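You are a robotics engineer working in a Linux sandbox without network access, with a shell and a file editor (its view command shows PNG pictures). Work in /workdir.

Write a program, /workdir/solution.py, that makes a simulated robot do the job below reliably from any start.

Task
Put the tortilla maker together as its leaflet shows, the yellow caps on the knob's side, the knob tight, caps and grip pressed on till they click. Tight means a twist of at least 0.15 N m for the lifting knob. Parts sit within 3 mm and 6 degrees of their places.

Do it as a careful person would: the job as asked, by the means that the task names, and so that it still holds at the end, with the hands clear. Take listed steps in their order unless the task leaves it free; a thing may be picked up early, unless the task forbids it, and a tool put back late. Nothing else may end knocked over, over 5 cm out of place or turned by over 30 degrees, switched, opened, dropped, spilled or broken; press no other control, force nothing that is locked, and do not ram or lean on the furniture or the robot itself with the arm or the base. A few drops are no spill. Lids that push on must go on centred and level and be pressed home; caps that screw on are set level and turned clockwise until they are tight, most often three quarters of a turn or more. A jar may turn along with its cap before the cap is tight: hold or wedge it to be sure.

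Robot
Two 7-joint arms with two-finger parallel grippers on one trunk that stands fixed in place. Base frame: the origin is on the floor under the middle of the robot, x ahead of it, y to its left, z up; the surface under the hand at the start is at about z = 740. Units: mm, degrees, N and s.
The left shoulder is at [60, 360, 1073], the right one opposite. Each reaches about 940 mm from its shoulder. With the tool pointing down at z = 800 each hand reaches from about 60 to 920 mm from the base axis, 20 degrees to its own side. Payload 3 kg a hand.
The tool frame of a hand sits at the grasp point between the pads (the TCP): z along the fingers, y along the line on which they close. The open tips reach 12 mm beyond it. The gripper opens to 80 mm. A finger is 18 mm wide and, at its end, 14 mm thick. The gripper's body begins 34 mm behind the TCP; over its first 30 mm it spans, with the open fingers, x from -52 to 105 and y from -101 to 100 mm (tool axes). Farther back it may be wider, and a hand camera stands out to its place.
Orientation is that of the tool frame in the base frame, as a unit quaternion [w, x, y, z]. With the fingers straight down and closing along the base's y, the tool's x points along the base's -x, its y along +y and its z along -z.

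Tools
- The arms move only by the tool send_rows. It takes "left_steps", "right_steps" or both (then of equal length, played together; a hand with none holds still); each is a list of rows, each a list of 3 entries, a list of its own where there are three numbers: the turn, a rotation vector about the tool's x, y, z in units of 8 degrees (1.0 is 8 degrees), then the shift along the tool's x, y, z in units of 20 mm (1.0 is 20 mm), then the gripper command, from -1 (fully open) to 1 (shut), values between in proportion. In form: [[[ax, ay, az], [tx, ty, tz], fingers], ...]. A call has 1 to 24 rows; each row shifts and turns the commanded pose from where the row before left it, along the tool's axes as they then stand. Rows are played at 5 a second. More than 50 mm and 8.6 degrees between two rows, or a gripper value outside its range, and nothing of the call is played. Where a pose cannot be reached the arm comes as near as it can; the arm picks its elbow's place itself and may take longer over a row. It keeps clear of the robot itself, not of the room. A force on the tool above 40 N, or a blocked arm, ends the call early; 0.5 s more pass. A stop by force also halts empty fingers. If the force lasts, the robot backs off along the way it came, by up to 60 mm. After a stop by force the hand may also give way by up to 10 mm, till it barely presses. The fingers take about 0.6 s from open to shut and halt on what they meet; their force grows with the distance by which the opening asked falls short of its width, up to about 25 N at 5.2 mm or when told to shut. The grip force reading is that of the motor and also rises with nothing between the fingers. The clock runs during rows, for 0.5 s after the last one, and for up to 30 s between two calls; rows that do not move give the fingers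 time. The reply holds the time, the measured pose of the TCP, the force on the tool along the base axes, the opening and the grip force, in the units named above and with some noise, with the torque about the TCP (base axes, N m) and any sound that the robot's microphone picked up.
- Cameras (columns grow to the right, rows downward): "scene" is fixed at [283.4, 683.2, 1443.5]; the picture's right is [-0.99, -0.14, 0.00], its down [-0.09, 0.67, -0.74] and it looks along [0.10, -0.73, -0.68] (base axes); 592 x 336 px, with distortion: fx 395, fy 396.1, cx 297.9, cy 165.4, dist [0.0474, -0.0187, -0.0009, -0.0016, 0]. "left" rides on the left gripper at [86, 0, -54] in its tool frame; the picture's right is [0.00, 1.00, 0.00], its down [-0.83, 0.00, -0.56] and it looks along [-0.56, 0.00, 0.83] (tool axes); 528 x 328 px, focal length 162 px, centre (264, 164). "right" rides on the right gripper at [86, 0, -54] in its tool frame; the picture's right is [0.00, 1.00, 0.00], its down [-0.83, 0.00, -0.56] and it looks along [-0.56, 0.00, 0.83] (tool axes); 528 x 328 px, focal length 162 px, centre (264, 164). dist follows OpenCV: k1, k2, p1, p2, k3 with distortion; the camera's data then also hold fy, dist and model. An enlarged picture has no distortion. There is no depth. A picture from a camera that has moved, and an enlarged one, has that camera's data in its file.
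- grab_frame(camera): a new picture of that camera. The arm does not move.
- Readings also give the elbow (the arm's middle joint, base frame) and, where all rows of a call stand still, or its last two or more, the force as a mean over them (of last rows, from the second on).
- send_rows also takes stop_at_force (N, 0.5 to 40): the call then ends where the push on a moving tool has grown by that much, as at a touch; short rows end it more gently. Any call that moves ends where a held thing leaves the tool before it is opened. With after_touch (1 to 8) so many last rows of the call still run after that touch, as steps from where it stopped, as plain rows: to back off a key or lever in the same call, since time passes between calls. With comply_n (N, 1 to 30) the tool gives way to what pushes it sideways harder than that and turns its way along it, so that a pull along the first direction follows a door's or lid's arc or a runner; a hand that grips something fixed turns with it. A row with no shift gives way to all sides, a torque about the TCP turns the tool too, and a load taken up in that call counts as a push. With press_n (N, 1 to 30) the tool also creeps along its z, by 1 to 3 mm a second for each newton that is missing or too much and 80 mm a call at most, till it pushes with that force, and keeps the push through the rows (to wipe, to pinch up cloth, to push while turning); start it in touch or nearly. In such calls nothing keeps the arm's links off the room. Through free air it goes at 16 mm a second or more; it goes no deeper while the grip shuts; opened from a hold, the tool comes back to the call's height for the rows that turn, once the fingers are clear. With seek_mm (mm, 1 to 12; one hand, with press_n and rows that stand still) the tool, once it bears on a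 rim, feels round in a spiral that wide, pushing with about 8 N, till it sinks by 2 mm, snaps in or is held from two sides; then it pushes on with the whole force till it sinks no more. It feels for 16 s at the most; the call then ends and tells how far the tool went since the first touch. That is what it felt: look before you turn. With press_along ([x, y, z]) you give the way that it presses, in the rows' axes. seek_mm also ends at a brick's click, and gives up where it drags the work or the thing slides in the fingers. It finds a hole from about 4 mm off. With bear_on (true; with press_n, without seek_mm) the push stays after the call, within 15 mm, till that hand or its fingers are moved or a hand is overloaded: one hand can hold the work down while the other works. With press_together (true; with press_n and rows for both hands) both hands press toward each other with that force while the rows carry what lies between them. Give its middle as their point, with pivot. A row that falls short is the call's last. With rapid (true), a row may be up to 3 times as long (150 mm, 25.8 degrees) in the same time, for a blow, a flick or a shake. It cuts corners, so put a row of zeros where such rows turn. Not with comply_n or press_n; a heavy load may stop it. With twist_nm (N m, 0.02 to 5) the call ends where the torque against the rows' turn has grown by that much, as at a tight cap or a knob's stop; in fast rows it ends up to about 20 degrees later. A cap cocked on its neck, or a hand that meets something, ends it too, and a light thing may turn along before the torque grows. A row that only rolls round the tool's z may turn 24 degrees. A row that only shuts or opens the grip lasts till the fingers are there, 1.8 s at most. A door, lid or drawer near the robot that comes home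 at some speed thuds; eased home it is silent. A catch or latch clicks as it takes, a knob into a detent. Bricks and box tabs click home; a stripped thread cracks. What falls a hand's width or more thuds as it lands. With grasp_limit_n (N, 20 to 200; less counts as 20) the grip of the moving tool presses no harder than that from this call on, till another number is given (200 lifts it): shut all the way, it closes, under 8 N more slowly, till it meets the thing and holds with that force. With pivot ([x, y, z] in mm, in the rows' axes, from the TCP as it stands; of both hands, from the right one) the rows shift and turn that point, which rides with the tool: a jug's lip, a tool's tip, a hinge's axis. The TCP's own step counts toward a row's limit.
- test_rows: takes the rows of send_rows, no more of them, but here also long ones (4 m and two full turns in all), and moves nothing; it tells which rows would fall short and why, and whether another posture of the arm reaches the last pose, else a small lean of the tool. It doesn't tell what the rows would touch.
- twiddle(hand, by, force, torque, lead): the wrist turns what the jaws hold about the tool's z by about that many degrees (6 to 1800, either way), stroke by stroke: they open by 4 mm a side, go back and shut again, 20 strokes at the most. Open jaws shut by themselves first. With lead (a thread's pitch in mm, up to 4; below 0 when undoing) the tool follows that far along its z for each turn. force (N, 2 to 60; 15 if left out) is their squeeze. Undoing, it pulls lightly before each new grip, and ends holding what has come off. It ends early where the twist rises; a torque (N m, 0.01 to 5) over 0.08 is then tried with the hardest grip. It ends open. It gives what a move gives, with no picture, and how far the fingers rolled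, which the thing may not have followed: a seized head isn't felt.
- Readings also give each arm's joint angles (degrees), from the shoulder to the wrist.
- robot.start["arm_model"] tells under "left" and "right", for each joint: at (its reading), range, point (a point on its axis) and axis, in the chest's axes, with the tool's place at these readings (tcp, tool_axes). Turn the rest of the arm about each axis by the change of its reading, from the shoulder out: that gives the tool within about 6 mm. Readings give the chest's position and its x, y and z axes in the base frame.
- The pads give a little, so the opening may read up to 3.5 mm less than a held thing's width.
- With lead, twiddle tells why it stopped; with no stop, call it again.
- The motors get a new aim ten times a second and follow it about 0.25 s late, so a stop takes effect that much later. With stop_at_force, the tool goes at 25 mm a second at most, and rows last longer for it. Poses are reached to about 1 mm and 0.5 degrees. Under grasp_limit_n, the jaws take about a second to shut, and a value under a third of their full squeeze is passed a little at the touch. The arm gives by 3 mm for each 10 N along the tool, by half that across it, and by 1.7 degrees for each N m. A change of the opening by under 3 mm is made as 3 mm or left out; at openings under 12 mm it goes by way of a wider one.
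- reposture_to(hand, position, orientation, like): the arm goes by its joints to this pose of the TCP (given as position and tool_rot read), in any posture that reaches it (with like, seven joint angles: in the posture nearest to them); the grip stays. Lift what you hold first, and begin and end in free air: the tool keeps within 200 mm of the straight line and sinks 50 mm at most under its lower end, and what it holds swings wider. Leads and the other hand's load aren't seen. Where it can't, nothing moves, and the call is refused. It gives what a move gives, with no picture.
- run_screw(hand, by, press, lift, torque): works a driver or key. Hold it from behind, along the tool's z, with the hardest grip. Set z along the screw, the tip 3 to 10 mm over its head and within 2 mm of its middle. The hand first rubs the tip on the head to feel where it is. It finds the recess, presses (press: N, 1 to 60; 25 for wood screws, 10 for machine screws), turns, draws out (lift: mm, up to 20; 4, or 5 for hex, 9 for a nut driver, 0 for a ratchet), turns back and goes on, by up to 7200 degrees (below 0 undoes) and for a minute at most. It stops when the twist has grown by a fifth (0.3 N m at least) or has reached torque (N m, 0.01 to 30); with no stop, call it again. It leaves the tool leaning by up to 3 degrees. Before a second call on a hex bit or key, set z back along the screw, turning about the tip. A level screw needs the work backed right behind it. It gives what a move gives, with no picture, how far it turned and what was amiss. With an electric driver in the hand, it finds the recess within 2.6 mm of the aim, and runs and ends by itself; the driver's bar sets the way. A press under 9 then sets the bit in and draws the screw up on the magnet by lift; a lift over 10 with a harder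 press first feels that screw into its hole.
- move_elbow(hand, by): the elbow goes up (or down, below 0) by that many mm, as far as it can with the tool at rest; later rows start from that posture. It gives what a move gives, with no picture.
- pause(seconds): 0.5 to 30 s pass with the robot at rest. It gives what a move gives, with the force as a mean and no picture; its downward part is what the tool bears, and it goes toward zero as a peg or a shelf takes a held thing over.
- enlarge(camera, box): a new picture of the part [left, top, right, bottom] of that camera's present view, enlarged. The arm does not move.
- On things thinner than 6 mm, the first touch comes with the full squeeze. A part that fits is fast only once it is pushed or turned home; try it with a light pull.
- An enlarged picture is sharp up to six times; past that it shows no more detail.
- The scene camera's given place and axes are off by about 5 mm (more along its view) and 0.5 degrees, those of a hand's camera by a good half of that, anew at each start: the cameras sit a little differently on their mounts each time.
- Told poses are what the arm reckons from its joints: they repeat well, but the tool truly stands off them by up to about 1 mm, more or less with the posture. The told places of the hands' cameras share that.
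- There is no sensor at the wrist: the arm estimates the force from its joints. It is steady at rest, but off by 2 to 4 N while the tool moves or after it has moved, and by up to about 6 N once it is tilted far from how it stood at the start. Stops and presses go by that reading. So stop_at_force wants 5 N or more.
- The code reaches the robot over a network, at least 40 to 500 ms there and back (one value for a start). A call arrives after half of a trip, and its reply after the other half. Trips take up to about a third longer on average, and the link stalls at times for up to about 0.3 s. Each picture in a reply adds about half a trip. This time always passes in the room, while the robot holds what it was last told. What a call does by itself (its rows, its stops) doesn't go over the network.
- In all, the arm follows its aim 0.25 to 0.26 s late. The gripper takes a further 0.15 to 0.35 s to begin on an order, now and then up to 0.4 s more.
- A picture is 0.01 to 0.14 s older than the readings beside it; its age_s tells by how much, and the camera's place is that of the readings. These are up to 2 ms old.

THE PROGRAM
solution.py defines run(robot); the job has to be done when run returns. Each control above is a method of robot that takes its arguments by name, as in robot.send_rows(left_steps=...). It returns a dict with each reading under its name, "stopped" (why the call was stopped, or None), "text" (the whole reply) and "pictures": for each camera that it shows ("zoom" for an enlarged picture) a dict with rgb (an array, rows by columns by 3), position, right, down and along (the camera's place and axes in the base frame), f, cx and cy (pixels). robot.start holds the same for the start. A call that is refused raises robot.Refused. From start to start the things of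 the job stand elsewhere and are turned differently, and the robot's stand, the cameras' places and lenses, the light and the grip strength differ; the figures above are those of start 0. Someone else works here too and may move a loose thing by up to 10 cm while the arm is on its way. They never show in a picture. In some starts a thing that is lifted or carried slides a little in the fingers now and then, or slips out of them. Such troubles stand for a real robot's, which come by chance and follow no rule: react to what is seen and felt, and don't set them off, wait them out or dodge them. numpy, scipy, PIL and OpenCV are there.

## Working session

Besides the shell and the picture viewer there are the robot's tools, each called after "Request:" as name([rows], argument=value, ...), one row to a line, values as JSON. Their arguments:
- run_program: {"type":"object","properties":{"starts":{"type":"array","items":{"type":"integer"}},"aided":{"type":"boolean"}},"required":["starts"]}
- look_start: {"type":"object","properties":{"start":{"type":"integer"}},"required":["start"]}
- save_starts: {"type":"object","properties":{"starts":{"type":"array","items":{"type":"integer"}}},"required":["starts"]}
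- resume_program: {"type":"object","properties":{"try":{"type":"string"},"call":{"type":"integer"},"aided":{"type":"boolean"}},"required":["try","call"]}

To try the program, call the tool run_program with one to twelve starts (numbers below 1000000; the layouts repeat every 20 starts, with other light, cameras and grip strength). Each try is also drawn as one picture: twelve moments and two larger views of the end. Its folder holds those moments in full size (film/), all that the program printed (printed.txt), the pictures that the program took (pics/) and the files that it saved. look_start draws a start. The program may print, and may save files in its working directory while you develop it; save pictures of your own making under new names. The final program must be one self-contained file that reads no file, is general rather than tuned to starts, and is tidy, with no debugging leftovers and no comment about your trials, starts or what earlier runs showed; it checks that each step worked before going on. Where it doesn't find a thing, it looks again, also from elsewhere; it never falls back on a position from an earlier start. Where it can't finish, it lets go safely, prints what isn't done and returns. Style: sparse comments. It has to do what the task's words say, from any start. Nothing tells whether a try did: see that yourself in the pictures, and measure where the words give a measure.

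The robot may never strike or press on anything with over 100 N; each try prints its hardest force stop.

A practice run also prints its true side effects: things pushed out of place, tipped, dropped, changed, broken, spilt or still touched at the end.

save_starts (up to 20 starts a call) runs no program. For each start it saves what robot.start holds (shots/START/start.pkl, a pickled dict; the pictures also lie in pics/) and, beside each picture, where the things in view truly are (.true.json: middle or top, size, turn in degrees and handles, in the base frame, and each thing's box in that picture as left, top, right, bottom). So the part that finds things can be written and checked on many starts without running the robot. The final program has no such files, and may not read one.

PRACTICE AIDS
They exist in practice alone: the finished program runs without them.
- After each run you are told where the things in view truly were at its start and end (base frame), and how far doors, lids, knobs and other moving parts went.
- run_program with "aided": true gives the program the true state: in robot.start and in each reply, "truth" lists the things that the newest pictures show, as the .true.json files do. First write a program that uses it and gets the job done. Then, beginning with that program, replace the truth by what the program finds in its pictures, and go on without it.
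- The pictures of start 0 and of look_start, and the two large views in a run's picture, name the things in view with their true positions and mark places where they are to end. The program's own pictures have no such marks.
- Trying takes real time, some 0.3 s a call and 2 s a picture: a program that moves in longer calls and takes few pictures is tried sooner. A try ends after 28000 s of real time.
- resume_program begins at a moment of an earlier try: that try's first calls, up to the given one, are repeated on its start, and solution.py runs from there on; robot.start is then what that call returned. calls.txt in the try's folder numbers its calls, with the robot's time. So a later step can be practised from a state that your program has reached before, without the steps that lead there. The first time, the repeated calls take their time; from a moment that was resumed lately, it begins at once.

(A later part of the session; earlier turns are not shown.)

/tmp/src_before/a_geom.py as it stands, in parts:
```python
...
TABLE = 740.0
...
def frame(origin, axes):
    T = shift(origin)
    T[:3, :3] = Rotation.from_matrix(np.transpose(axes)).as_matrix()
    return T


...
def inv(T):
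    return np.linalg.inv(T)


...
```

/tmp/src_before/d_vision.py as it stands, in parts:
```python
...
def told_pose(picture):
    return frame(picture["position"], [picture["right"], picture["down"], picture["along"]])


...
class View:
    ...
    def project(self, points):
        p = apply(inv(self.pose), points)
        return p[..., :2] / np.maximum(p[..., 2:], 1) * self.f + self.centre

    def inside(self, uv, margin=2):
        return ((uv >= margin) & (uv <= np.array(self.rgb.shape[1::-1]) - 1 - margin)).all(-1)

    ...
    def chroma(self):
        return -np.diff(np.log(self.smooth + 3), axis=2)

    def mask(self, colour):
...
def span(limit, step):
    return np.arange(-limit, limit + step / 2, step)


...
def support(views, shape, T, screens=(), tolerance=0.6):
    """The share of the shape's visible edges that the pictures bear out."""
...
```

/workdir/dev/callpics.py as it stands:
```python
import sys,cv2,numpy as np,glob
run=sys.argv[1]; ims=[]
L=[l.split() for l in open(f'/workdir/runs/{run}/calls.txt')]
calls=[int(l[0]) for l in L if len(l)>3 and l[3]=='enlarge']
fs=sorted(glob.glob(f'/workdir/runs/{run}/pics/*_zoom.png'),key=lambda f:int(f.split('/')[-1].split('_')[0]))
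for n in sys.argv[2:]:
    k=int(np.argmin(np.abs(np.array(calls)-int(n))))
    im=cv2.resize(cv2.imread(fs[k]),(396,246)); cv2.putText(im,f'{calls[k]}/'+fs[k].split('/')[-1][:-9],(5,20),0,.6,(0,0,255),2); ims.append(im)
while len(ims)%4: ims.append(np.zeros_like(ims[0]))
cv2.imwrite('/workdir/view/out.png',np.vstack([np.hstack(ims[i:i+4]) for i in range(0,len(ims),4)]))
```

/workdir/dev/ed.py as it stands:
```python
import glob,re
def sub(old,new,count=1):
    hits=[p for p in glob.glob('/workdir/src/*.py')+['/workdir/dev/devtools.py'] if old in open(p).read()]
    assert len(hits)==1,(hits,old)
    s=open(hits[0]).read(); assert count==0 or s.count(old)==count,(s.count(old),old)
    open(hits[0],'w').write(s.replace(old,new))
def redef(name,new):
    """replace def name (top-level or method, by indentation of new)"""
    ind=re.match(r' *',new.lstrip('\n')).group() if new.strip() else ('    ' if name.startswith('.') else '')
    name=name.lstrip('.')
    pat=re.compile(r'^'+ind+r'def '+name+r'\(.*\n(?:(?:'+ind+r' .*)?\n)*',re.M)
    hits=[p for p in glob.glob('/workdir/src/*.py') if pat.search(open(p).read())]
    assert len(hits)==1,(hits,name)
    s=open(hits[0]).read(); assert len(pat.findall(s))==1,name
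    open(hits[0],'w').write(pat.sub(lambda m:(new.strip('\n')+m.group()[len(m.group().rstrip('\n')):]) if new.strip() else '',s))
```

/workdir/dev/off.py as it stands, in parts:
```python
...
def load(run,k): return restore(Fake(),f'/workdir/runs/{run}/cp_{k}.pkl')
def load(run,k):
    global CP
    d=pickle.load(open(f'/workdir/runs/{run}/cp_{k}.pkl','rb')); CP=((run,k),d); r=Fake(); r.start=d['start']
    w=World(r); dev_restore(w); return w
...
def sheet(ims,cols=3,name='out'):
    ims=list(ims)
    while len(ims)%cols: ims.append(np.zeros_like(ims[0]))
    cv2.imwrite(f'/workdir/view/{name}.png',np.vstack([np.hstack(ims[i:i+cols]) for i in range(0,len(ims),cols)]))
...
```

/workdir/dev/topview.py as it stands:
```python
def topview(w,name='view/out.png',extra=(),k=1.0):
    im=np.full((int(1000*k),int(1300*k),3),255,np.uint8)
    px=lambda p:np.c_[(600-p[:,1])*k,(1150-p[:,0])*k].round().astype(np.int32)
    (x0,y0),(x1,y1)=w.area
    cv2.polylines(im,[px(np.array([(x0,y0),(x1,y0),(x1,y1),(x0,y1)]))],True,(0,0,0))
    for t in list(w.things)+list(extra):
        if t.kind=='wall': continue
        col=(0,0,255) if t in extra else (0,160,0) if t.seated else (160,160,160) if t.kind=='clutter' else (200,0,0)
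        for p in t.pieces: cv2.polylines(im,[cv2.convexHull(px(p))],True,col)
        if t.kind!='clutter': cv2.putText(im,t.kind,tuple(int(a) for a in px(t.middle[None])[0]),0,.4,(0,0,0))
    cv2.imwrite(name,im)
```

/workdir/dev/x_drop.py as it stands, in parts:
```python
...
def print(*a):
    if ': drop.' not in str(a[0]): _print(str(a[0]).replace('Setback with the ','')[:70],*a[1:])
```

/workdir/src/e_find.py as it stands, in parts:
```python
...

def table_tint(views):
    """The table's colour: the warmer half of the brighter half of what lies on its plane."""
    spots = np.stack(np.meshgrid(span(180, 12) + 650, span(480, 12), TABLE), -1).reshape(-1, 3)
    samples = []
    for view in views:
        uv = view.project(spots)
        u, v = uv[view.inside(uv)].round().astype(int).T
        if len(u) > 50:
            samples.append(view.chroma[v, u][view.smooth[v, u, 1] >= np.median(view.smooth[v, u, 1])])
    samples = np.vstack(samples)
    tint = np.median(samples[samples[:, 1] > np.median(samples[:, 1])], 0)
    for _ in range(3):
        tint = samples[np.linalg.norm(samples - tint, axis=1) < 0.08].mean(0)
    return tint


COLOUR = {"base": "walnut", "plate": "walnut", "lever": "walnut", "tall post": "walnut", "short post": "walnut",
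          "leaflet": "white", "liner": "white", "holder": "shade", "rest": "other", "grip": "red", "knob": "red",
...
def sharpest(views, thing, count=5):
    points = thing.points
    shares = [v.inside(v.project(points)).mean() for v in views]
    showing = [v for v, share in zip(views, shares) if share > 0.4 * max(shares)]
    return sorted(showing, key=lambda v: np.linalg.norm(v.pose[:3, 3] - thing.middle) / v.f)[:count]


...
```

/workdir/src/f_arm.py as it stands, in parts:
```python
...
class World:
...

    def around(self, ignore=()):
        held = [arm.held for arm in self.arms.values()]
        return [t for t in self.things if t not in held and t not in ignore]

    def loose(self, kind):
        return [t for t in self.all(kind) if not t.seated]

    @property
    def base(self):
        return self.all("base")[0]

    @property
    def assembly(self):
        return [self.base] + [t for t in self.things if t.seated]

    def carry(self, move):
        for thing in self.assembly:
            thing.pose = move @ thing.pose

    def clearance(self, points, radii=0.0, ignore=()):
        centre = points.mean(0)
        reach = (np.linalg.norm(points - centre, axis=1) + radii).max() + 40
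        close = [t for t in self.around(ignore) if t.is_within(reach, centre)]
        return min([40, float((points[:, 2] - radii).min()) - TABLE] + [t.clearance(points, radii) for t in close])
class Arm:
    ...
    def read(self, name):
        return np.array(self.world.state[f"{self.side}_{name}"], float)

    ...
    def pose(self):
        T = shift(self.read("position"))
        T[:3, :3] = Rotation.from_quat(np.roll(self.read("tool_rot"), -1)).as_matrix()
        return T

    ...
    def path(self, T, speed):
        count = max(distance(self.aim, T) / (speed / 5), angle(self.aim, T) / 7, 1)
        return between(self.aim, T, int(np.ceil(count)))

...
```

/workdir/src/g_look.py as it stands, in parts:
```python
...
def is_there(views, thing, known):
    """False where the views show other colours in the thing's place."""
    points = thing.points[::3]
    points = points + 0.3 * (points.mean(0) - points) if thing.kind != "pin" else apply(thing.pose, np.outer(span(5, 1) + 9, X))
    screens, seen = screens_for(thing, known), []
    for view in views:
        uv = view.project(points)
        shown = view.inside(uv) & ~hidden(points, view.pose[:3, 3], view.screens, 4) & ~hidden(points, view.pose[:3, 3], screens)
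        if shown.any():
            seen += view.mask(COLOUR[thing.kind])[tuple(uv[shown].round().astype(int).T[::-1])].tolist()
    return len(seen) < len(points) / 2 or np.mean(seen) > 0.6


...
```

View /workdir/runs/073_start310/film.png

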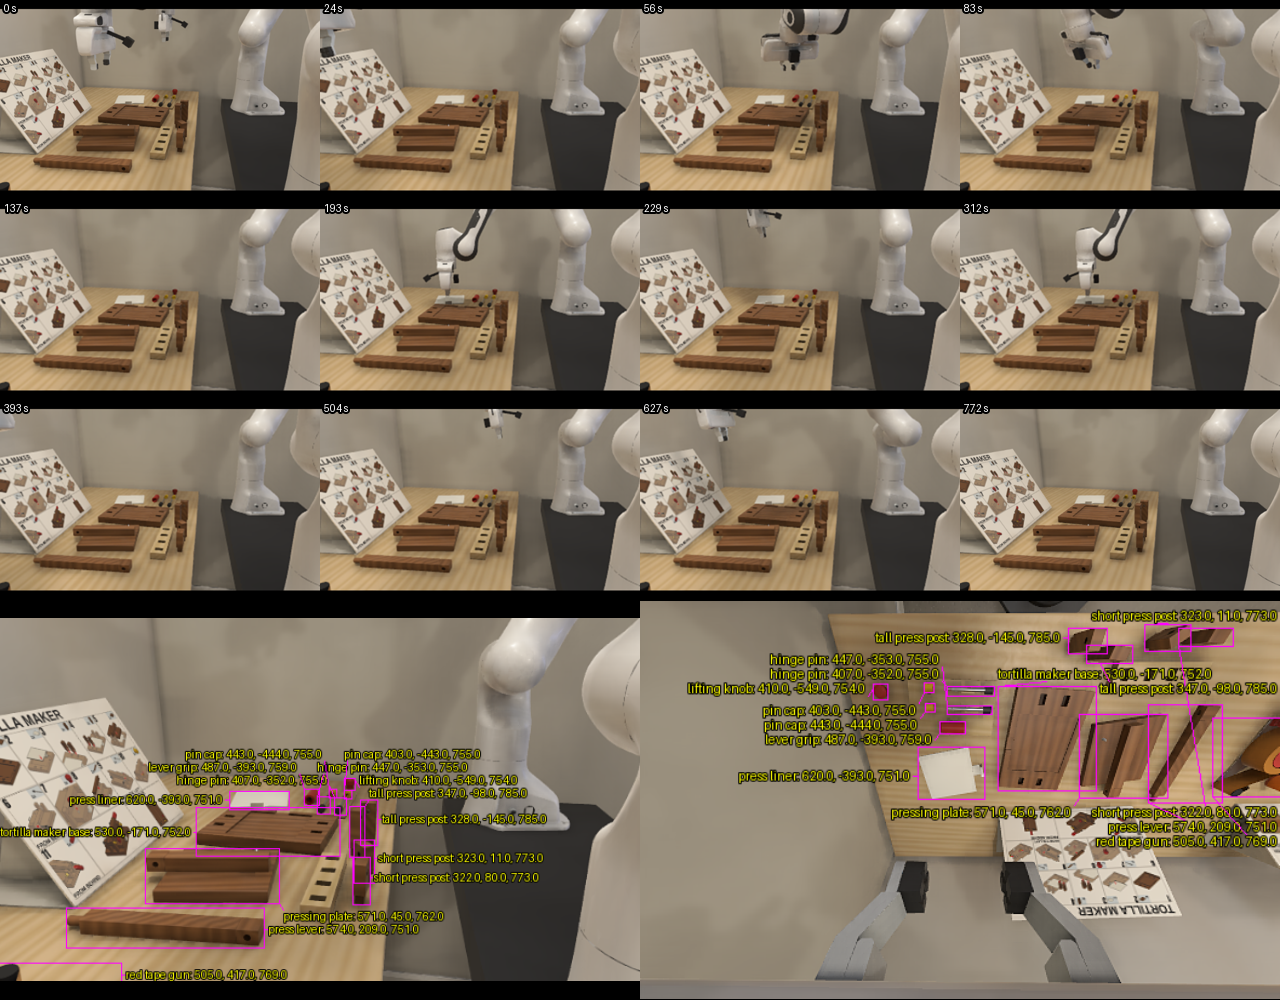

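```bash
cd /workdir && cat > /tmp/t.py <<'E'
import cv2,glob,numpy as np
run='073_start310'
L=[l.split() for l in open(f'/workdir/runs/{run}/calls.txt')]
calls=[int(l[0]) for l in L if len(l)>3 and l[3]=='enlarge']
fs=sorted(glob.glob(f'/workdir/runs/{run}/pics/*_zoom.png'),key=lambda f:int(f.split('/')[-1].split('_')[0]))
f=fs[calls.index(100)]; print(f)
im=cv2.imread(f); print(im.shape)
cv2.imwrite('view/out.png',cv2.resize(im,None,fx=1.5,fy=1.5))
E
python3 /tmp/t.py; sed -n 1,75p src/d_vision.py
```

```text
/workdir/runs/073_start310/pics/115_zoom.png
(328, 528, 3)
# ---------------------------------------------------------------- pictures and edge fits

def told_pose(picture):
    return frame(picture["position"], [picture["right"], picture["down"], picture["along"]])


def contrast(slope, dark_side):
    light = slope.mean(-1)
    strength = np.sqrt(light ** 2 + 2 * ((slope - light[..., None]) ** 2).sum(-1))
    return np.where(dark_side * light < 0, 0.25 * strength, strength)


class View:
    def __init__(self, picture, pose, hand=None):
        self.pose = pose
        self.hand = hand
        self.screens = hand.solids[:7] if hand else []
        self.tint = None  # the table's colour to this camera
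        self.f = picture["f"]
        self.centre = np.array([picture["cx"], picture["cy"]]) - 0.5
        self.rgb = np.asarray(picture["rgb"])
        self.smooth = cv2.GaussianBlur(self.rgb.astype(np.float32), (0, 0), 0.7)

    def project(self, points):
        p = apply(inv(self.pose), points)
        return p[..., :2] / np.maximum(p[..., 2:], 1) * self.f + self.centre

    def inside(self, uv, margin=2):
        return ((uv >= margin) & (uv <= np.array(self.rgb.shape[1::-1]) - 1 - margin)).all(-1)

    def cover(self, pieces, margin):
        """The pixels on which these convex sets of points fall."""
        mask = np.zeros(self.rgb.shape[:2], np.uint8)
        for points in pieces:
            points = points[apply(inv(self.pose), points)[:, 2] > 8]
            if len(points):
                cv2.fillConvexPoly(mask, cv2.convexHull(self.project(points).round().astype(np.int32)), 1)
        return cv2.dilate(mask, None, iterations=margin) > 0

    def chroma(self):
        return -np.diff(np.log(self.smooth + 3), axis=2)

    def mask(self, colour):
        warmth, yellowness = np.moveaxis(self.chroma - self.tint, 2, 0)
        redness, light = warmth - 0.52 * yellowness, self.smooth[..., 1]
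        grey = (warmth + yellowness < -0.22) & (np.abs(redness) < 0.12)
        if colour == "shade":
            reach = int(self.f / 30) * 2 + 1
            surroundings = cv2.morphologyEx(light, cv2.MORPH_CLOSE, np.ones((reach, reach)))
            return (light < 0.75 * surroundings) & ~grey & (np.abs(redness + 0.03) < 0.1)
        table = (np.abs(redness) < 0.07) & (np.abs(warmth + yellowness) < 0.17)
        return {"table": table, "other": ~table | (light < 60),
                "walnut": (redness > 0.07) & (redness < 0.3), "red": redness > 0.35, "yellow": redness < -0.13,
                "white": grey & (light > 85), "steel": grey | (light < 60) & (warmth < 0.08),
                "vivid": np.abs(redness) > 0.09}[colour]

    def outline(self, shape, T, screens=()):
        """Rows and body-frame points of the shape's edges that show in this picture."""
        eye = self.pose[:3, 3]
        rows, points = shape.seen_from(apply(inv(T), eye))
        world = apply(T, points)
        keep = self.inside(self.project(world), 4)
        keep[keep] = ~hidden(world[keep], eye, self.screens + list(screens))
        return rows[keep], points[keep]

    def trace(self, shape, T, reach, screens=()):
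        """Finds, across each visible edge and up to reach mm from it, the nearest strong step."""
        rows, points = self.outline(shape, T, screens)
        if not len(rows):
            return None
        edges = shape.edges[rows]
        world = apply(T, points)
        uv = self.project(world)
        run = self.project(apply(T, points + 0.1 * edges[:, 3:6])) - uv
```

View /workdir/view/out.png

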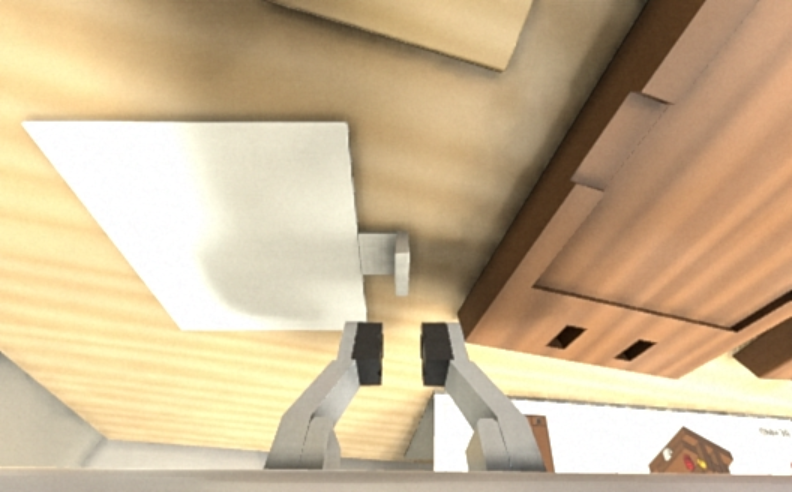

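```bash
cd /workdir && cat > dev/final_views.py <<'E'
exec(open('/workdir/dev/off.py').read())
import json
def final_views(run):
    L=[l.split() for l in open(f'/workdir/runs/{run}/calls.txt')]
    calls=[int(l[0]) for l in L if len(l)>3 and l[3]=='enlarge']
    fs=sorted(glob.glob(f'/workdir/runs/{run}/pics/*_zoom.png'),key=lambda f:int(f.split('/')[-1].split('_')[0]))
    def view(k):
        f=fs[k][:-4]; p=json.load(open(f+'.json')); p['rgb']=cv2.imread(f+'.png')[:,:,::-1].copy()
        return View(p,told_pose(p))
    return calls,view
E
cat > /tmp/t.py <<'E'
exec(open('dev/final_views.py').read())
calls,view=final_views('073_start310')
print(calls[:45])
L=[view(k) for k in range(10,18)]; R=[view(k) for k in range(26,34)]
print(table_tint(L),table_tint(R))
v=view(calls.index(100)); v.tint=table_tint(R)
for p in [(200,150),(80,100),(150,50),(60,200),(300,120),(440,130)]:
    c=v.chroma[p[1],p[0]]-v.tint; print(p,v.rgb[p[1],p[0]],c,c.sum(),c[0]-.52*c[1])
m=v.mask('white')
sheet([v.rgb[:,:,::-1],np.dstack([m*255]*3).astype(np.uint8),R[1].rgb[:,:,::-1],R[4].rgb[:,:,::-1]],2)
E
python3 /tmp/t.py
```

```text
[2, 3, 4, 6, 7, 9, 10, 11, 13, 14, 17, 18, 19, 20, 23, 24, 25, 26, 29, 30, 31, 32, 35, 36, 37, 38, 42, 43, 44, 45, 48, 49, 50, 51, 54, 55, 56, 57, 60, 61, 62, 63, 67, 70, 73]
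[0.19 0.34] [0.02 0.27]
(200, 150) [236 230 206] [ 0.01 -0.16] -0.15120281 0.08705306
(80, 100) [255 254 255] [-0.02 -0.27] -0.28461802 0.12242025
(150, 50) [167 138  98] [0.17 0.08] 0.24050222 0.12579575
(60, 200) [255 237 178] [0.05 0.01] 0.061707843 0.039105825
(300, 120) [218 189 142] [0.12 0.01] 0.13148199 0.11585465
(440, 130) [170 130 100] [ 0.24 -0.01] 0.23670994 0.24877256
```

View /workdir/view/out.png

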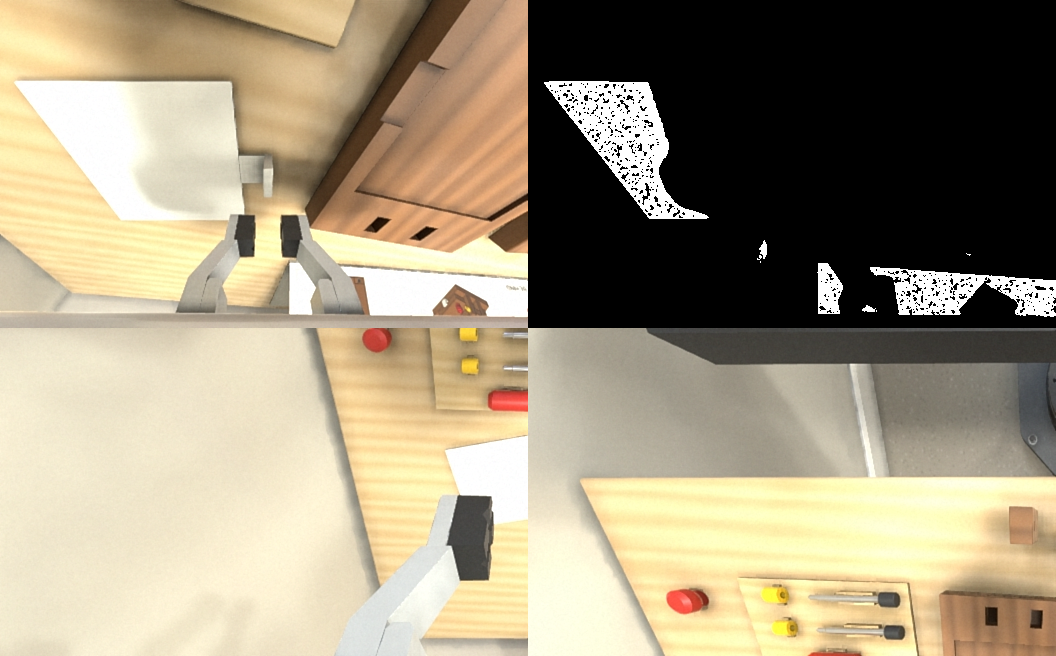

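```bash
cd /workdir && cat > /tmp/t.py <<'E'
exec(open('dev/final_views.py').read())
import os
spots = np.stack(np.meshgrid(span(180, 12) + 650, span(480, 12), TABLE), -1).reshape(-1, 3)
out=[]
for d in sorted(glob.glob('runs/0[4-7]*_start*')):
    run=d.split('/')[1]
    if not os.path.exists(d+'/pics'): continue
    try:
        calls,view=final_views(run)
        if calls[:11]!=[2, 3, 4, 6, 7, 9, 10, 11, 13, 14, 17]: continue
        for side,ks in (('L',range(10,18)),('R',range(26,34))):
            V=[view(k) for k in ks]; t=table_tint(V); c=[]
            for v in V:
                uv=v.project(spots); u,w=uv[v.inside(uv)].round().astype(int).T
                ok=np.linalg.norm(v.chroma[w,u]-t,axis=1)<.08
                c+=(v.smooth[w,u,0][ok]>250).tolist()
            out.append((np.mean(c),run,side,t))
    except Exception as e: print(run,repr(e)[:80])
out.sort(key=lambda o:-o[0]); print(len(out))
for o in out[:14]: print(round(o[0],2),*o[1:])
T=np.array([o[3] for o in out]); print(np.percentile(T,[0,2,50,98,100],axis=0))
pickle.dump(out,open('/tmp/tints.pkl','wb'))
E
time python3 /tmp/t.py; sed -n 76,188p src/d_vision.py
```

```text
040_start87 IndexError('list index out of range')
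060_start243 IndexError('list index out of range')
068_start286 IndexError('list index out of range')
326
0.98 067_start270 L [0.08 0.42]
0.97 073_start310 R [0.02 0.27]
0.27 049_start224 R [0.16 0.28]
0.26 046_start203 R [0.14 0.29]
0.26 044_start132 R [0.13 0.25]
0.24 049_start229 L [0.15 0.28]
0.18 042_start100 R [0.14 0.27]
0.15 071_start288 L [0.18 0.29]
0.14 072_start288 L [0.18 0.29]
0.12 046_start205 R [0.16 0.36]
0.12 041_start106 L [0.15 0.36]
0.08 073_start312 L [0.21 0.35]
0.07 044_start132 L [0.12 0.25]
0.06 041_start112 L [0.17 0.36]
[[0.02 0.23]
 [0.1  0.24]
 [0.17 0.32]
 [0.25 0.4 ]
 [0.35 0.43]]
        normal = unit(run)[:, ::-1] * (-1, 1)
        size = apply(inv(self.pose), world)[:, 2] / self.f
        width = np.maximum(reach / size, 1.5)
        pitch = max(0.5, np.median(width) / 24)
        steps = np.arange(-int(width.max() / pitch) - 4, int(width.max() / pitch) + 5) * pitch
        spread = np.linspace(-10, 10, 5) * np.clip(size, 0.6, 2)[:, None]
        grid = uv[:, None, None] + spread[:, :, None, None] * run[:, None, None] + steps[:, None] * normal[:, None, None]
        strips = cv2.remap(self.smooth, grid.reshape(len(rows), -1, 2).astype(np.float32), None, cv2.INTER_LINEAR,
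                           borderMode=cv2.BORDER_REPLICATE).reshape(len(rows), 5, -1, 3).mean(1)
        strips /= strips.mean(1, keepdims=True) + 25
        k = max(1, round(1 / pitch))
        slope, steps = strips[:, 2 * k:] - strips[:, :-2 * k], steps[k:-k]
        strength = contrast(slope, edges[:, 13:14])
        left, mid, right = strength[:, :-2], strength[:, 1:-1], strength[:, 2:]
        worth = np.sqrt(mid) * (mid >= left) * (mid > right) * np.exp(-(steps[1:-1] / width[:, None]) ** 2)
        pick = np.arange(len(rows)), worth.argmax(1)
        left, mid, right = left[pick], mid[pick], right[pick]
        offset = steps[1:-1][pick[1]] + pitch * np.clip((right - left) / (4 * mid - 2 * left - 2 * right + 1e-9), -1, 1)
        sure = np.clip((mid - 0.025) / 0.075, 0, 1) * (worth.max(1) > 0.03)
        return {"view": self, "rows": rows, "points": points, "normal": normal, "size": size, "sure": sure,
                "weight": edges[:, 14], "found": uv + offset[:, None] * normal, "offset": offset, "width": width}


def sweep(views, shape, T, moves, blur, screens=()):
    """How well the edges of the shape at T fall on the pictures' edges after each of the moves."""
    total, count = np.zeros(len(moves)), 1e-9
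    for view in views:
        rows, points = view.outline(shape, T, screens)
        if len(rows) < 6:
            continue
        thin = slice(None, None, len(rows) // 150 + 1)
        edges, world = shape.edges[rows][thin], apply(T, points[thin])
        sigma = blur * view.f / np.linalg.norm(world.mean(0) - view.pose[:3, 3])
        image = cv2.GaussianBlur(np.log(view.smooth + 25), (0, 0), max(sigma, 0.5))
        ends = np.stack([world, world + edges[:, 3:6] @ T[:3, :3].T])
        uv, ahead = view.project(np.einsum("mij,knj->kmni", moves[:, :3, :3], ends) + moves[:, None, :3, 3])
        across = unit(ahead - uv)[..., ::-1] * (-1, 1) * max(sigma, 1)
        a, b = (cv2.remap(image, (uv + s * across).astype(np.float32), None, cv2.INTER_LINEAR,
                          borderMode=cv2.BORDER_REPLICATE) for s in (1, -1))
        strength = contrast(a - b, edges[:, 13]) * view.inside(uv)
        total += strength / (strength + 0.15) @ edges[:, 14]
        count += edges[:, 14].sum()
    return total / count


def motions(axes, v):
    moves = np.tile(np.eye(4), (len(v), 1, 1))
    moves[:, :3, :3], moves[:, :3, 3] = Rotation.from_rotvec(v[:, 3:], degrees=True).as_matrix(), v[:, :3]
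    return axes @ moves @ inv(axes)


def moves_about(axes, *ranges):
    """All combinations of shifts along and turns about the axes."""
    return motions(axes, np.stack(np.meshgrid(*ranges), -1).reshape(-1, 6))


def span(limit, step):
    return np.arange(-limit, limit + step / 2, step)


def misses(traces, T):
    """Distances, in pixels, from the shape's edges to the steps that were found."""
    return np.concatenate([np.sum((t["view"].project(apply(T, t["points"])) - t["found"]) * t["normal"], 1)
                           for t in traces])


def gather(traces, key):
    return np.concatenate([t[key] for t in traces])


def robust_step(residual, x, sigma, traces, rounds=4):
    """Gauss-Newton step with outliers faded out and a prior of spread sigma about zero."""
    r0 = residual(x)
    free = np.flatnonzero(sigma)
    J = np.stack([(residual(x + 1e-3 * np.eye(len(x))[k]) - r0) / 1e-3 for k in free], 1)
    trust = gather(traces, "sure") * gather(traces, "weight")
    width = gather(traces, "width")
    prior = np.diag(1 / sigma[free] ** 2)
    dx = np.zeros(len(free))
    for scale in np.linspace(0.7, 0.3, rounds):
        w = trust / (1 + ((r0 + J @ dx) / (scale * width)) ** 2) ** 2 / np.maximum(1, width / 3) ** 2
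        dx = -np.linalg.solve(J.T @ (J * w[:, None]) + prior, J.T @ (w * r0) + prior @ x[free])
    x = x.copy()
    x[free] += dx
    return x


def trace_all(views, shape, T, reach, screens=()):
    return [t for t in (v.trace(shape, T, reach, screens) for v in views) if t]


def support(views, shape, T, screens=(), tolerance=0.6):
    """The share of the shape's visible edges that the pictures bear out."""
    traces = trace_all(views, shape, T, 1.5 * tolerance, screens)
    if not traces or len(gather(traces, "rows")) < 8:
        return 0.0
    close = np.abs(gather(traces, "offset")) < np.maximum(tolerance / gather(traces, "size"), 1.0)
    return float(np.average(close * gather(traces, "sure"), weights=gather(traces, "weight")))


def fit(views, shape, T, sigma, reaches=(4, 2, 1, 0.5), screens=(), axes=None):
    """Moves the shape onto its edges. sigma is its freedom along and about the axes (default: the base's)."""
    axes = shift(apply(T, shape.skin.mean(0))) if axes is None else axes
    rest = inv(axes) @ T
    x = np.zeros(6)
    for reach in reaches:
        traces = trace_all(views, shape, axes @ motion(x) @ rest, reach, screens)
        if traces:
            x = robust_step(lambda v: misses(traces, axes @ motion(v) @ rest), x, np.array(sigma, float), traces)
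    T = axes @ motion(x) @ rest
    return T, support(views, shape, T, screens, max(0.6, 0.6 * reaches[-1]))


real	0m35.875s
user	0m28.724s
sys	0m1.225s
```

```bash
cd /workdir && cp -r src /tmp/src_v5 && cat > /tmp/e.py <<'E'
from ed import *
redef('table_tint','''def table_tint(views):
    """The table's colour: the warmer half of the brighter half of what lies on its plane."""
    spots = np.stack(np.meshgrid(span(180, 6) + 650, span(480, 6), TABLE), -1).reshape(-1, 3)
    samples = []
    for view in views:
        uv = view.project(spots)
        u, v = uv[view.inside(uv)].round().astype(int).T
        if len(u) > 200:
            bright = view.smooth[v, u, 1] >= np.median(view.smooth[v, u, 1])
            samples.append(np.c_[view.chroma[v, u], view.glare[v, u]][bright])
    samples, glare = np.hsplit(np.vstack(samples), [2])
    tint = np.median(samples[samples[:, 1] > np.median(samples[:, 1])], 0)
    for _ in range(3):
        similar = np.linalg.norm(samples - tint, axis=1) < 0.08
        tint = samples[similar].mean(0)
    return tint if glare[similar].mean() < 0.5 else np.maximum(tint, 0.52 * tint[1])
''')
sub('''    def mask(self, colour):
        warmth, yellowness = np.moveaxis(self.chroma - self.tint, 2, 0)
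''','''    @property
    def glare(self):
        """Where the red is cut off, so that things look less warm than they are."""
        return self.smooth[..., 0] > 250

    def mask(self, colour):
        warmth, yellowness = np.moveaxis(self.chroma - self.tint, 2, 0)
        warmth = warmth + self.glare * np.clip(0.52 * yellowness - warmth, 0, 0.15)
''')
E
PYTHONPATH=dev python3 /tmp/e.py; cat > /tmp/t.py <<'E'
exec(open('dev/final_views.py').read())
def paint(v):
    im=np.zeros_like(v.rgb)
    for c,col in (('table',(90,90,90)),('walnut',(30,70,150)),('red',(0,0,255)),('yellow',(0,255,255)),('white',(255,255,255))): im[v.mask(c)]=col
    return im
ims=[]
calls,view=final_views('073_start310')
t=table_tint([view(k) for k in range(26,34)]); print(t)
for k in (calls.index(100),30,34):
    v=view(k); v.tint=t; ims+=[v.rgb[:,:,::-1],paint(v)]
calls,view=final_views('067_start270')
t=table_tint([view(k) for k in range(10,18)]); print(t)
for k in (14,18,20):
    v=view(k); v.tint=t; ims+=[v.rgb[:,:,::-1],paint(v)]
sheet([cv2.resize(i,None,fx=.7,fy=.7) for i in ims],4)
E
python3 /tmp/t.py
```

```text
[0.14 0.26]
[0.22 0.42]
```

View /workdir/view/out.png

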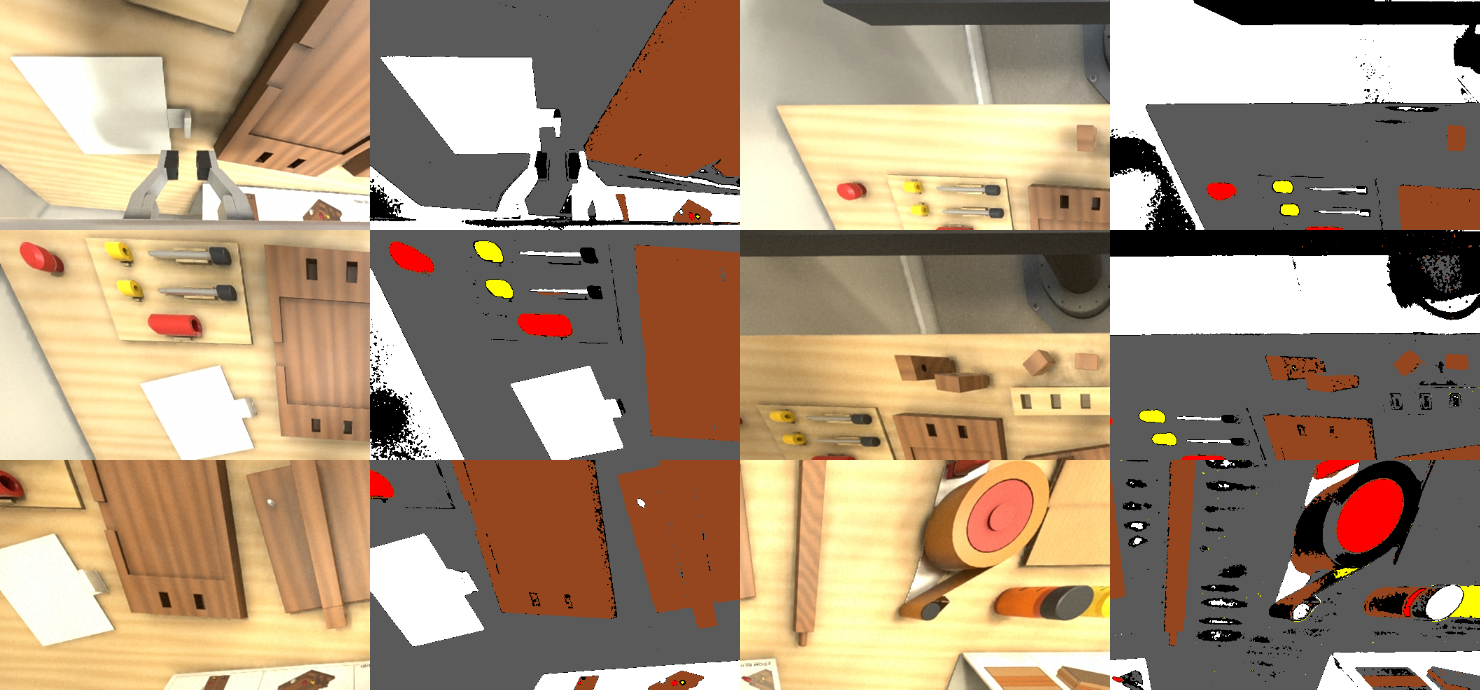

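```bash
cd /workdir && cat > /tmp/e.py <<'E'
from ed import *
sub('''    """False where the views show other colours in the thing's place."""''','''    """False where the views show neither the thing's colour nor its edges in its place."""''')
sub('''    return len(seen) < len(points) / 2 or np.mean(seen) > 0.6
''','''    return (len(seen) < len(points) / 2 or np.mean(seen) > 0.6
            or support(sharpest(views, thing), thing.shape, thing.pose, screens, 1.2) > 0.7)
''')
E
PYTHONPATH=dev python3 /tmp/e.py; awk '{printf "%s:%s%s ", $1, substr($4,1,1), ($4=="enlarge"?"":"@" $2)}' runs/073_start328/calls.txt | tr ' ' '\n' | sed -n 165,310p | grep -v ":e$" | tr '\n' ' '; python3 dev/callpics.py 073_start328 171 177 190 196 198 202 240 300 620 640 650 660
```

```text
165:s@253.0 166:r@256.6 167:s@257.5 170:s@259.8 171:s@261.6 172:s@262.9 173:s@264.3 174:s@265.2 176:s@267.4 177:s@269.0 178:r@272.7 179:s@273.7 180:s@275.1 181:s@276.2 182:s@277.2 183:r@280.9 184:r@283.0 185:s@284.0 190:r@288.3 191:s@289.3 196:r@294.0 197:s@295.0 202:r@299.3 203:s@301.0 208:r@305.4 209:r@307.6 210:s@308.6 215:r@312.9 216:s@313.9 221:r@318.8 222:s@319.8 227:r@324.0 228:s@325.7 233:r@330.2 234:s@359.3 235:r@365.3 236:s@366.3 239:s@368.6 240:s@370.5 241:s@371.9 242:s@373.2 243:s@374.2 245:s@377.2 246:s@379.0 247:s@380.8 248:r@385.5 249:s@386.6 250:s@387.6 252:s@389.4 253:s@391.0 254:s@392.3 255:s@393.7 256:s@394.9 257:r@408.1 258:s@409.2 259:s@410.2 262:s@412.5 263:s@413.4 264:s@414.8 265:s@415.9 266:s@416.9 267:r@421.1 268:r@422.9 269:s@423.9 274:r@428.0 275:s@428.9 280:r@434.0 281:s@435.0 286:r@439.2 287:s@440.9 292:r@445.5 293:r@447.4 294:s@448.5 299:r@452.6 300:s@453.6 305:r@458.7 306:s@459.7 
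```

View /workdir/view/out.png

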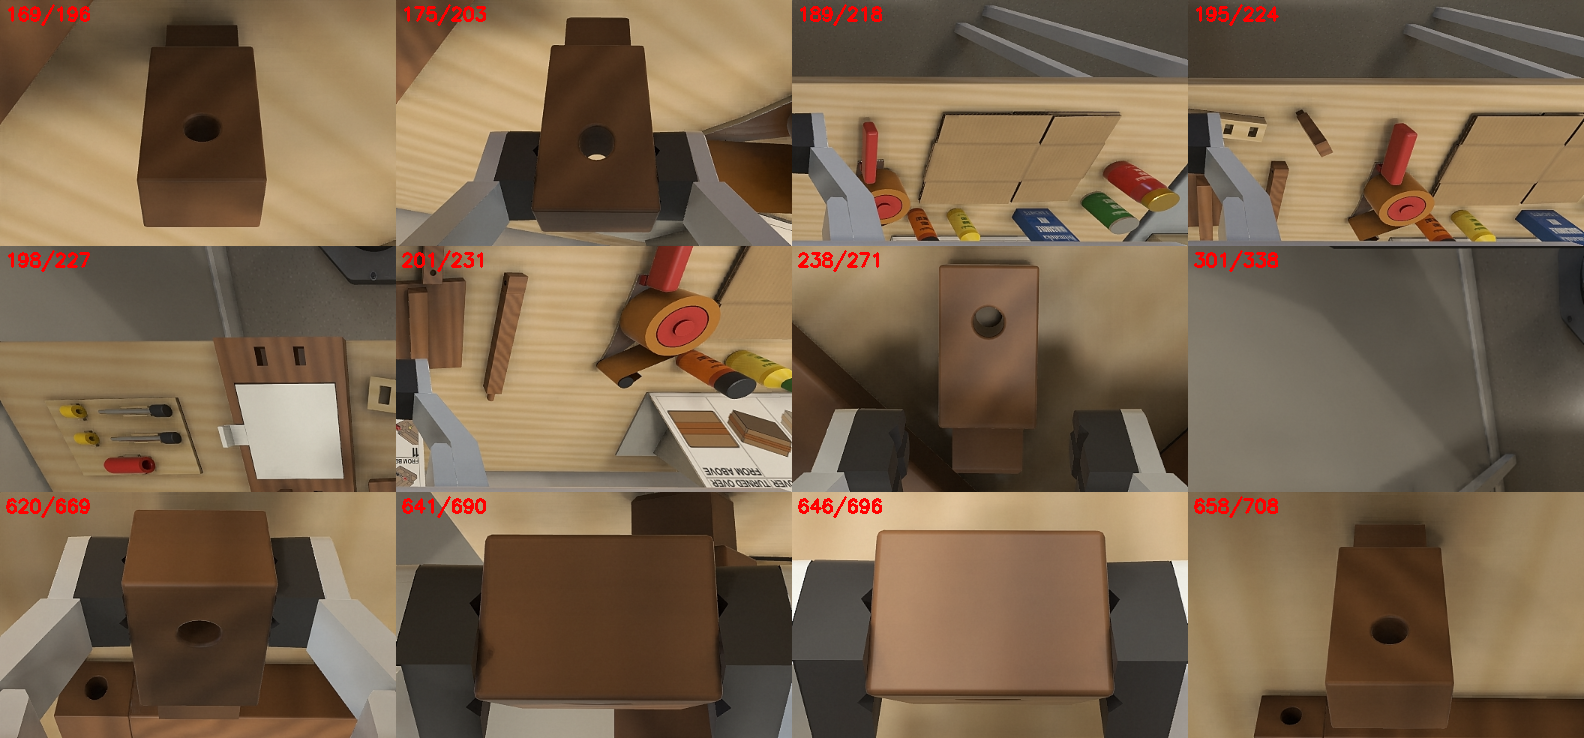

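```bash
cd /workdir && cat > solution.py <<'E'
def run(robot):
    print(robot.start["text"][:1500])
E
cat > /tmp/t.py <<'E'
exec(open('dev/final_views.py').read())
calls,view=final_views('073_start328')
for k,c in enumerate(calls):
    if 230<c<640 and (v:=view(k)).f<165: 
        T=v.pose@inv(frame([86,0,-54],[[0,1,0],[-.83,0,-.56],[-.56,0,.83]]))
        print(c,T[:3,3],T[:3,2],T[:3,0])
E
python3 /tmp/t.py
```

```text
237 [838.12   7.69 805.21] [ 0.36 -0.34 -0.87] [ 0.63 -0.6   0.49]
260 [777.26 404.91 803.58] [-0.01 -0.5  -0.86] [-0.    0.86 -0.5 ]
320 [777.44 419.51 804.57] [-0.   -0.5  -0.86] [-0.    0.86 -0.5 ]
378 [777.21 418.91 803.85] [ 0.   -0.5  -0.86] [ 0.    0.86 -0.5 ]
436 [777.44 419.12 804.32] [-0.   -0.5  -0.87] [ 0.    0.87 -0.5 ]
494 [776.78 418.8  803.67] [-0.   -0.51 -0.86] [-0.    0.86 -0.51]
555 [776.55 419.1  804.24] [ 0.   -0.5  -0.86] [-0.    0.86 -0.5 ]
613 [776.67 402.36 806.73] [ 0. -0. -1.] [-0.  1. -0.]
634 [576.46 394.   803.86] [-0.   -0.5  -0.86] [-0.    0.86 -0.5 ]
```

Request:
resume_program(try="073_start328", call=262)

```text
start 328: the program ran to its end; ended at 413 s after 0 calls; force stops 0; side effects: kit gun is still touched; picture: runs/074_start328/film.png
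truly, at the start (base frame, mm): tortilla maker base middle [746.0, -76.0, 752.0], turned -89.0 degrees; press liner middle [813.0, -342.0, 751.0], turned -90.0 degrees; short press post middle [560.0, -176.0, 773.0], turned 171.0 degrees; short press post middle [822.0, 328.0, 773.0], turned -142.0 degrees; tall press post middle [596.0, 301.0, 785.0], turned -58.0 degrees; tall press post middle [685.0, 142.0, 758.0], turned 3.0 degrees; pressing plate middle [832.0, 118.0, 762.0], turned -87.0 degrees; press lever middle [851.0, 273.0, 751.0], turned -91.0 degrees; hinge pin middle [624.0, -313.0, 755.0], turned 1.0 degrees; hinge pin middle [664.0, -312.0, 755.0], turned 1.0 degrees; lifting knob middle [922.0, -359.0, 754.0], turned 117.0 degrees; pin cap middle [624.0, -403.0, 755.0], turned 1.0 degrees; pin cap middle [664.0, -403.0, 755.0], turned 1.0 degrees; lever grip middle [705.0, -350.0, 759.0], turned 1.0 degrees; post holder middle [612.0, 134.0, 750.0], turned -98.0 degrees; pin rest middle [666.0, -351.0, 747.0], turned -89.0 degrees
truly, at the end (base frame, mm): tortilla maker base middle [656.0, -76.0, 752.0], turned -90.0 degrees; press liner middle [657.0, -90.0, 771.0], turned -90.0 degrees; short press post middle [759.0, -101.0, 781.0], turned -90.0 degrees; short press post middle [776.0, 380.0, 750.0], turned -90.0 degrees; tall press post middle [596.0, 301.0, 785.0], turned -58.0 degrees; tall press post middle [683.0, 136.0, 758.0], turned 3.0 degrees; pressing plate middle [832.0, 118.0, 762.0], turned -87.0 degrees; press lever middle [851.0, 273.0, 751.0], turned -91.0 degrees; hinge pin middle [624.0, -313.0, 755.0], turned 1.0 degrees; hinge pin middle [664.0, -312.0, 755.0], turned 1.0 degrees; lifting knob middle [922.0, -359.0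, 754.0], turned 117.0 degrees; pin cap middle [624.0, -403.0, 755.0], turned 1.0 degrees; pin cap middle [664.0, -403.0, 755.0], turned 1.0 degrees; lever grip middle [705.0, -350.0, 759.0], turned 1.0 degrees; red tape gun middle [756.0, 518.0, 769.0], turned 5.0 degrees; chile salt tub middle [890.0, 640.0, 781.0], turned -90.0 degrees
clock: 412.5
left_position: [779.2, 404.0, 791.9]
left_tool_rot: [0.164, 0.686, 0.692, -0.153]
left_force: [-4.9, -4.7, 23.2]
left_wrist_torque: [2.51, -0.22, 0.56]
left_finger_gap: 38.1
left_grasp_force: 0.2
left_joint angles: [-9.9, 54.6, 1.7, 77.4, 30.1, 55.3, -117.3]
left_elbow: [360.8, 410.0, 1188.9]
right_position: [449.6, -370.6, 1200.6]
right_tool_rot: [-0.001, -0.001, 1.0, -0.001]
right_force: [-0.5, 2.4, 0.6]
right_wrist_torque: [-0.11, 0.0, 0.03]
right_finger_gap: 28.1
right_grasp_force: 0.1
right_joint angles: [-1.0, -30.5, -0.3, 129.7, -0.3, 81.0, -1.3]
right_elbow: [-29.0, -359.0, 1386.9]
left joints allow a turn about the tool's z of: [120.0, -250.0]
chest position: [-0.7, -0.4, 1073.0]
chest axes: [[1.0, 0.0, 0.0007], [0.0, 1.0, 0.0005], [-0.0007, -0.0005, 1.0]]
```

```bash
cd /workdir && cp dev/final_v5.py solution.py
```

```text
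(no output)
```

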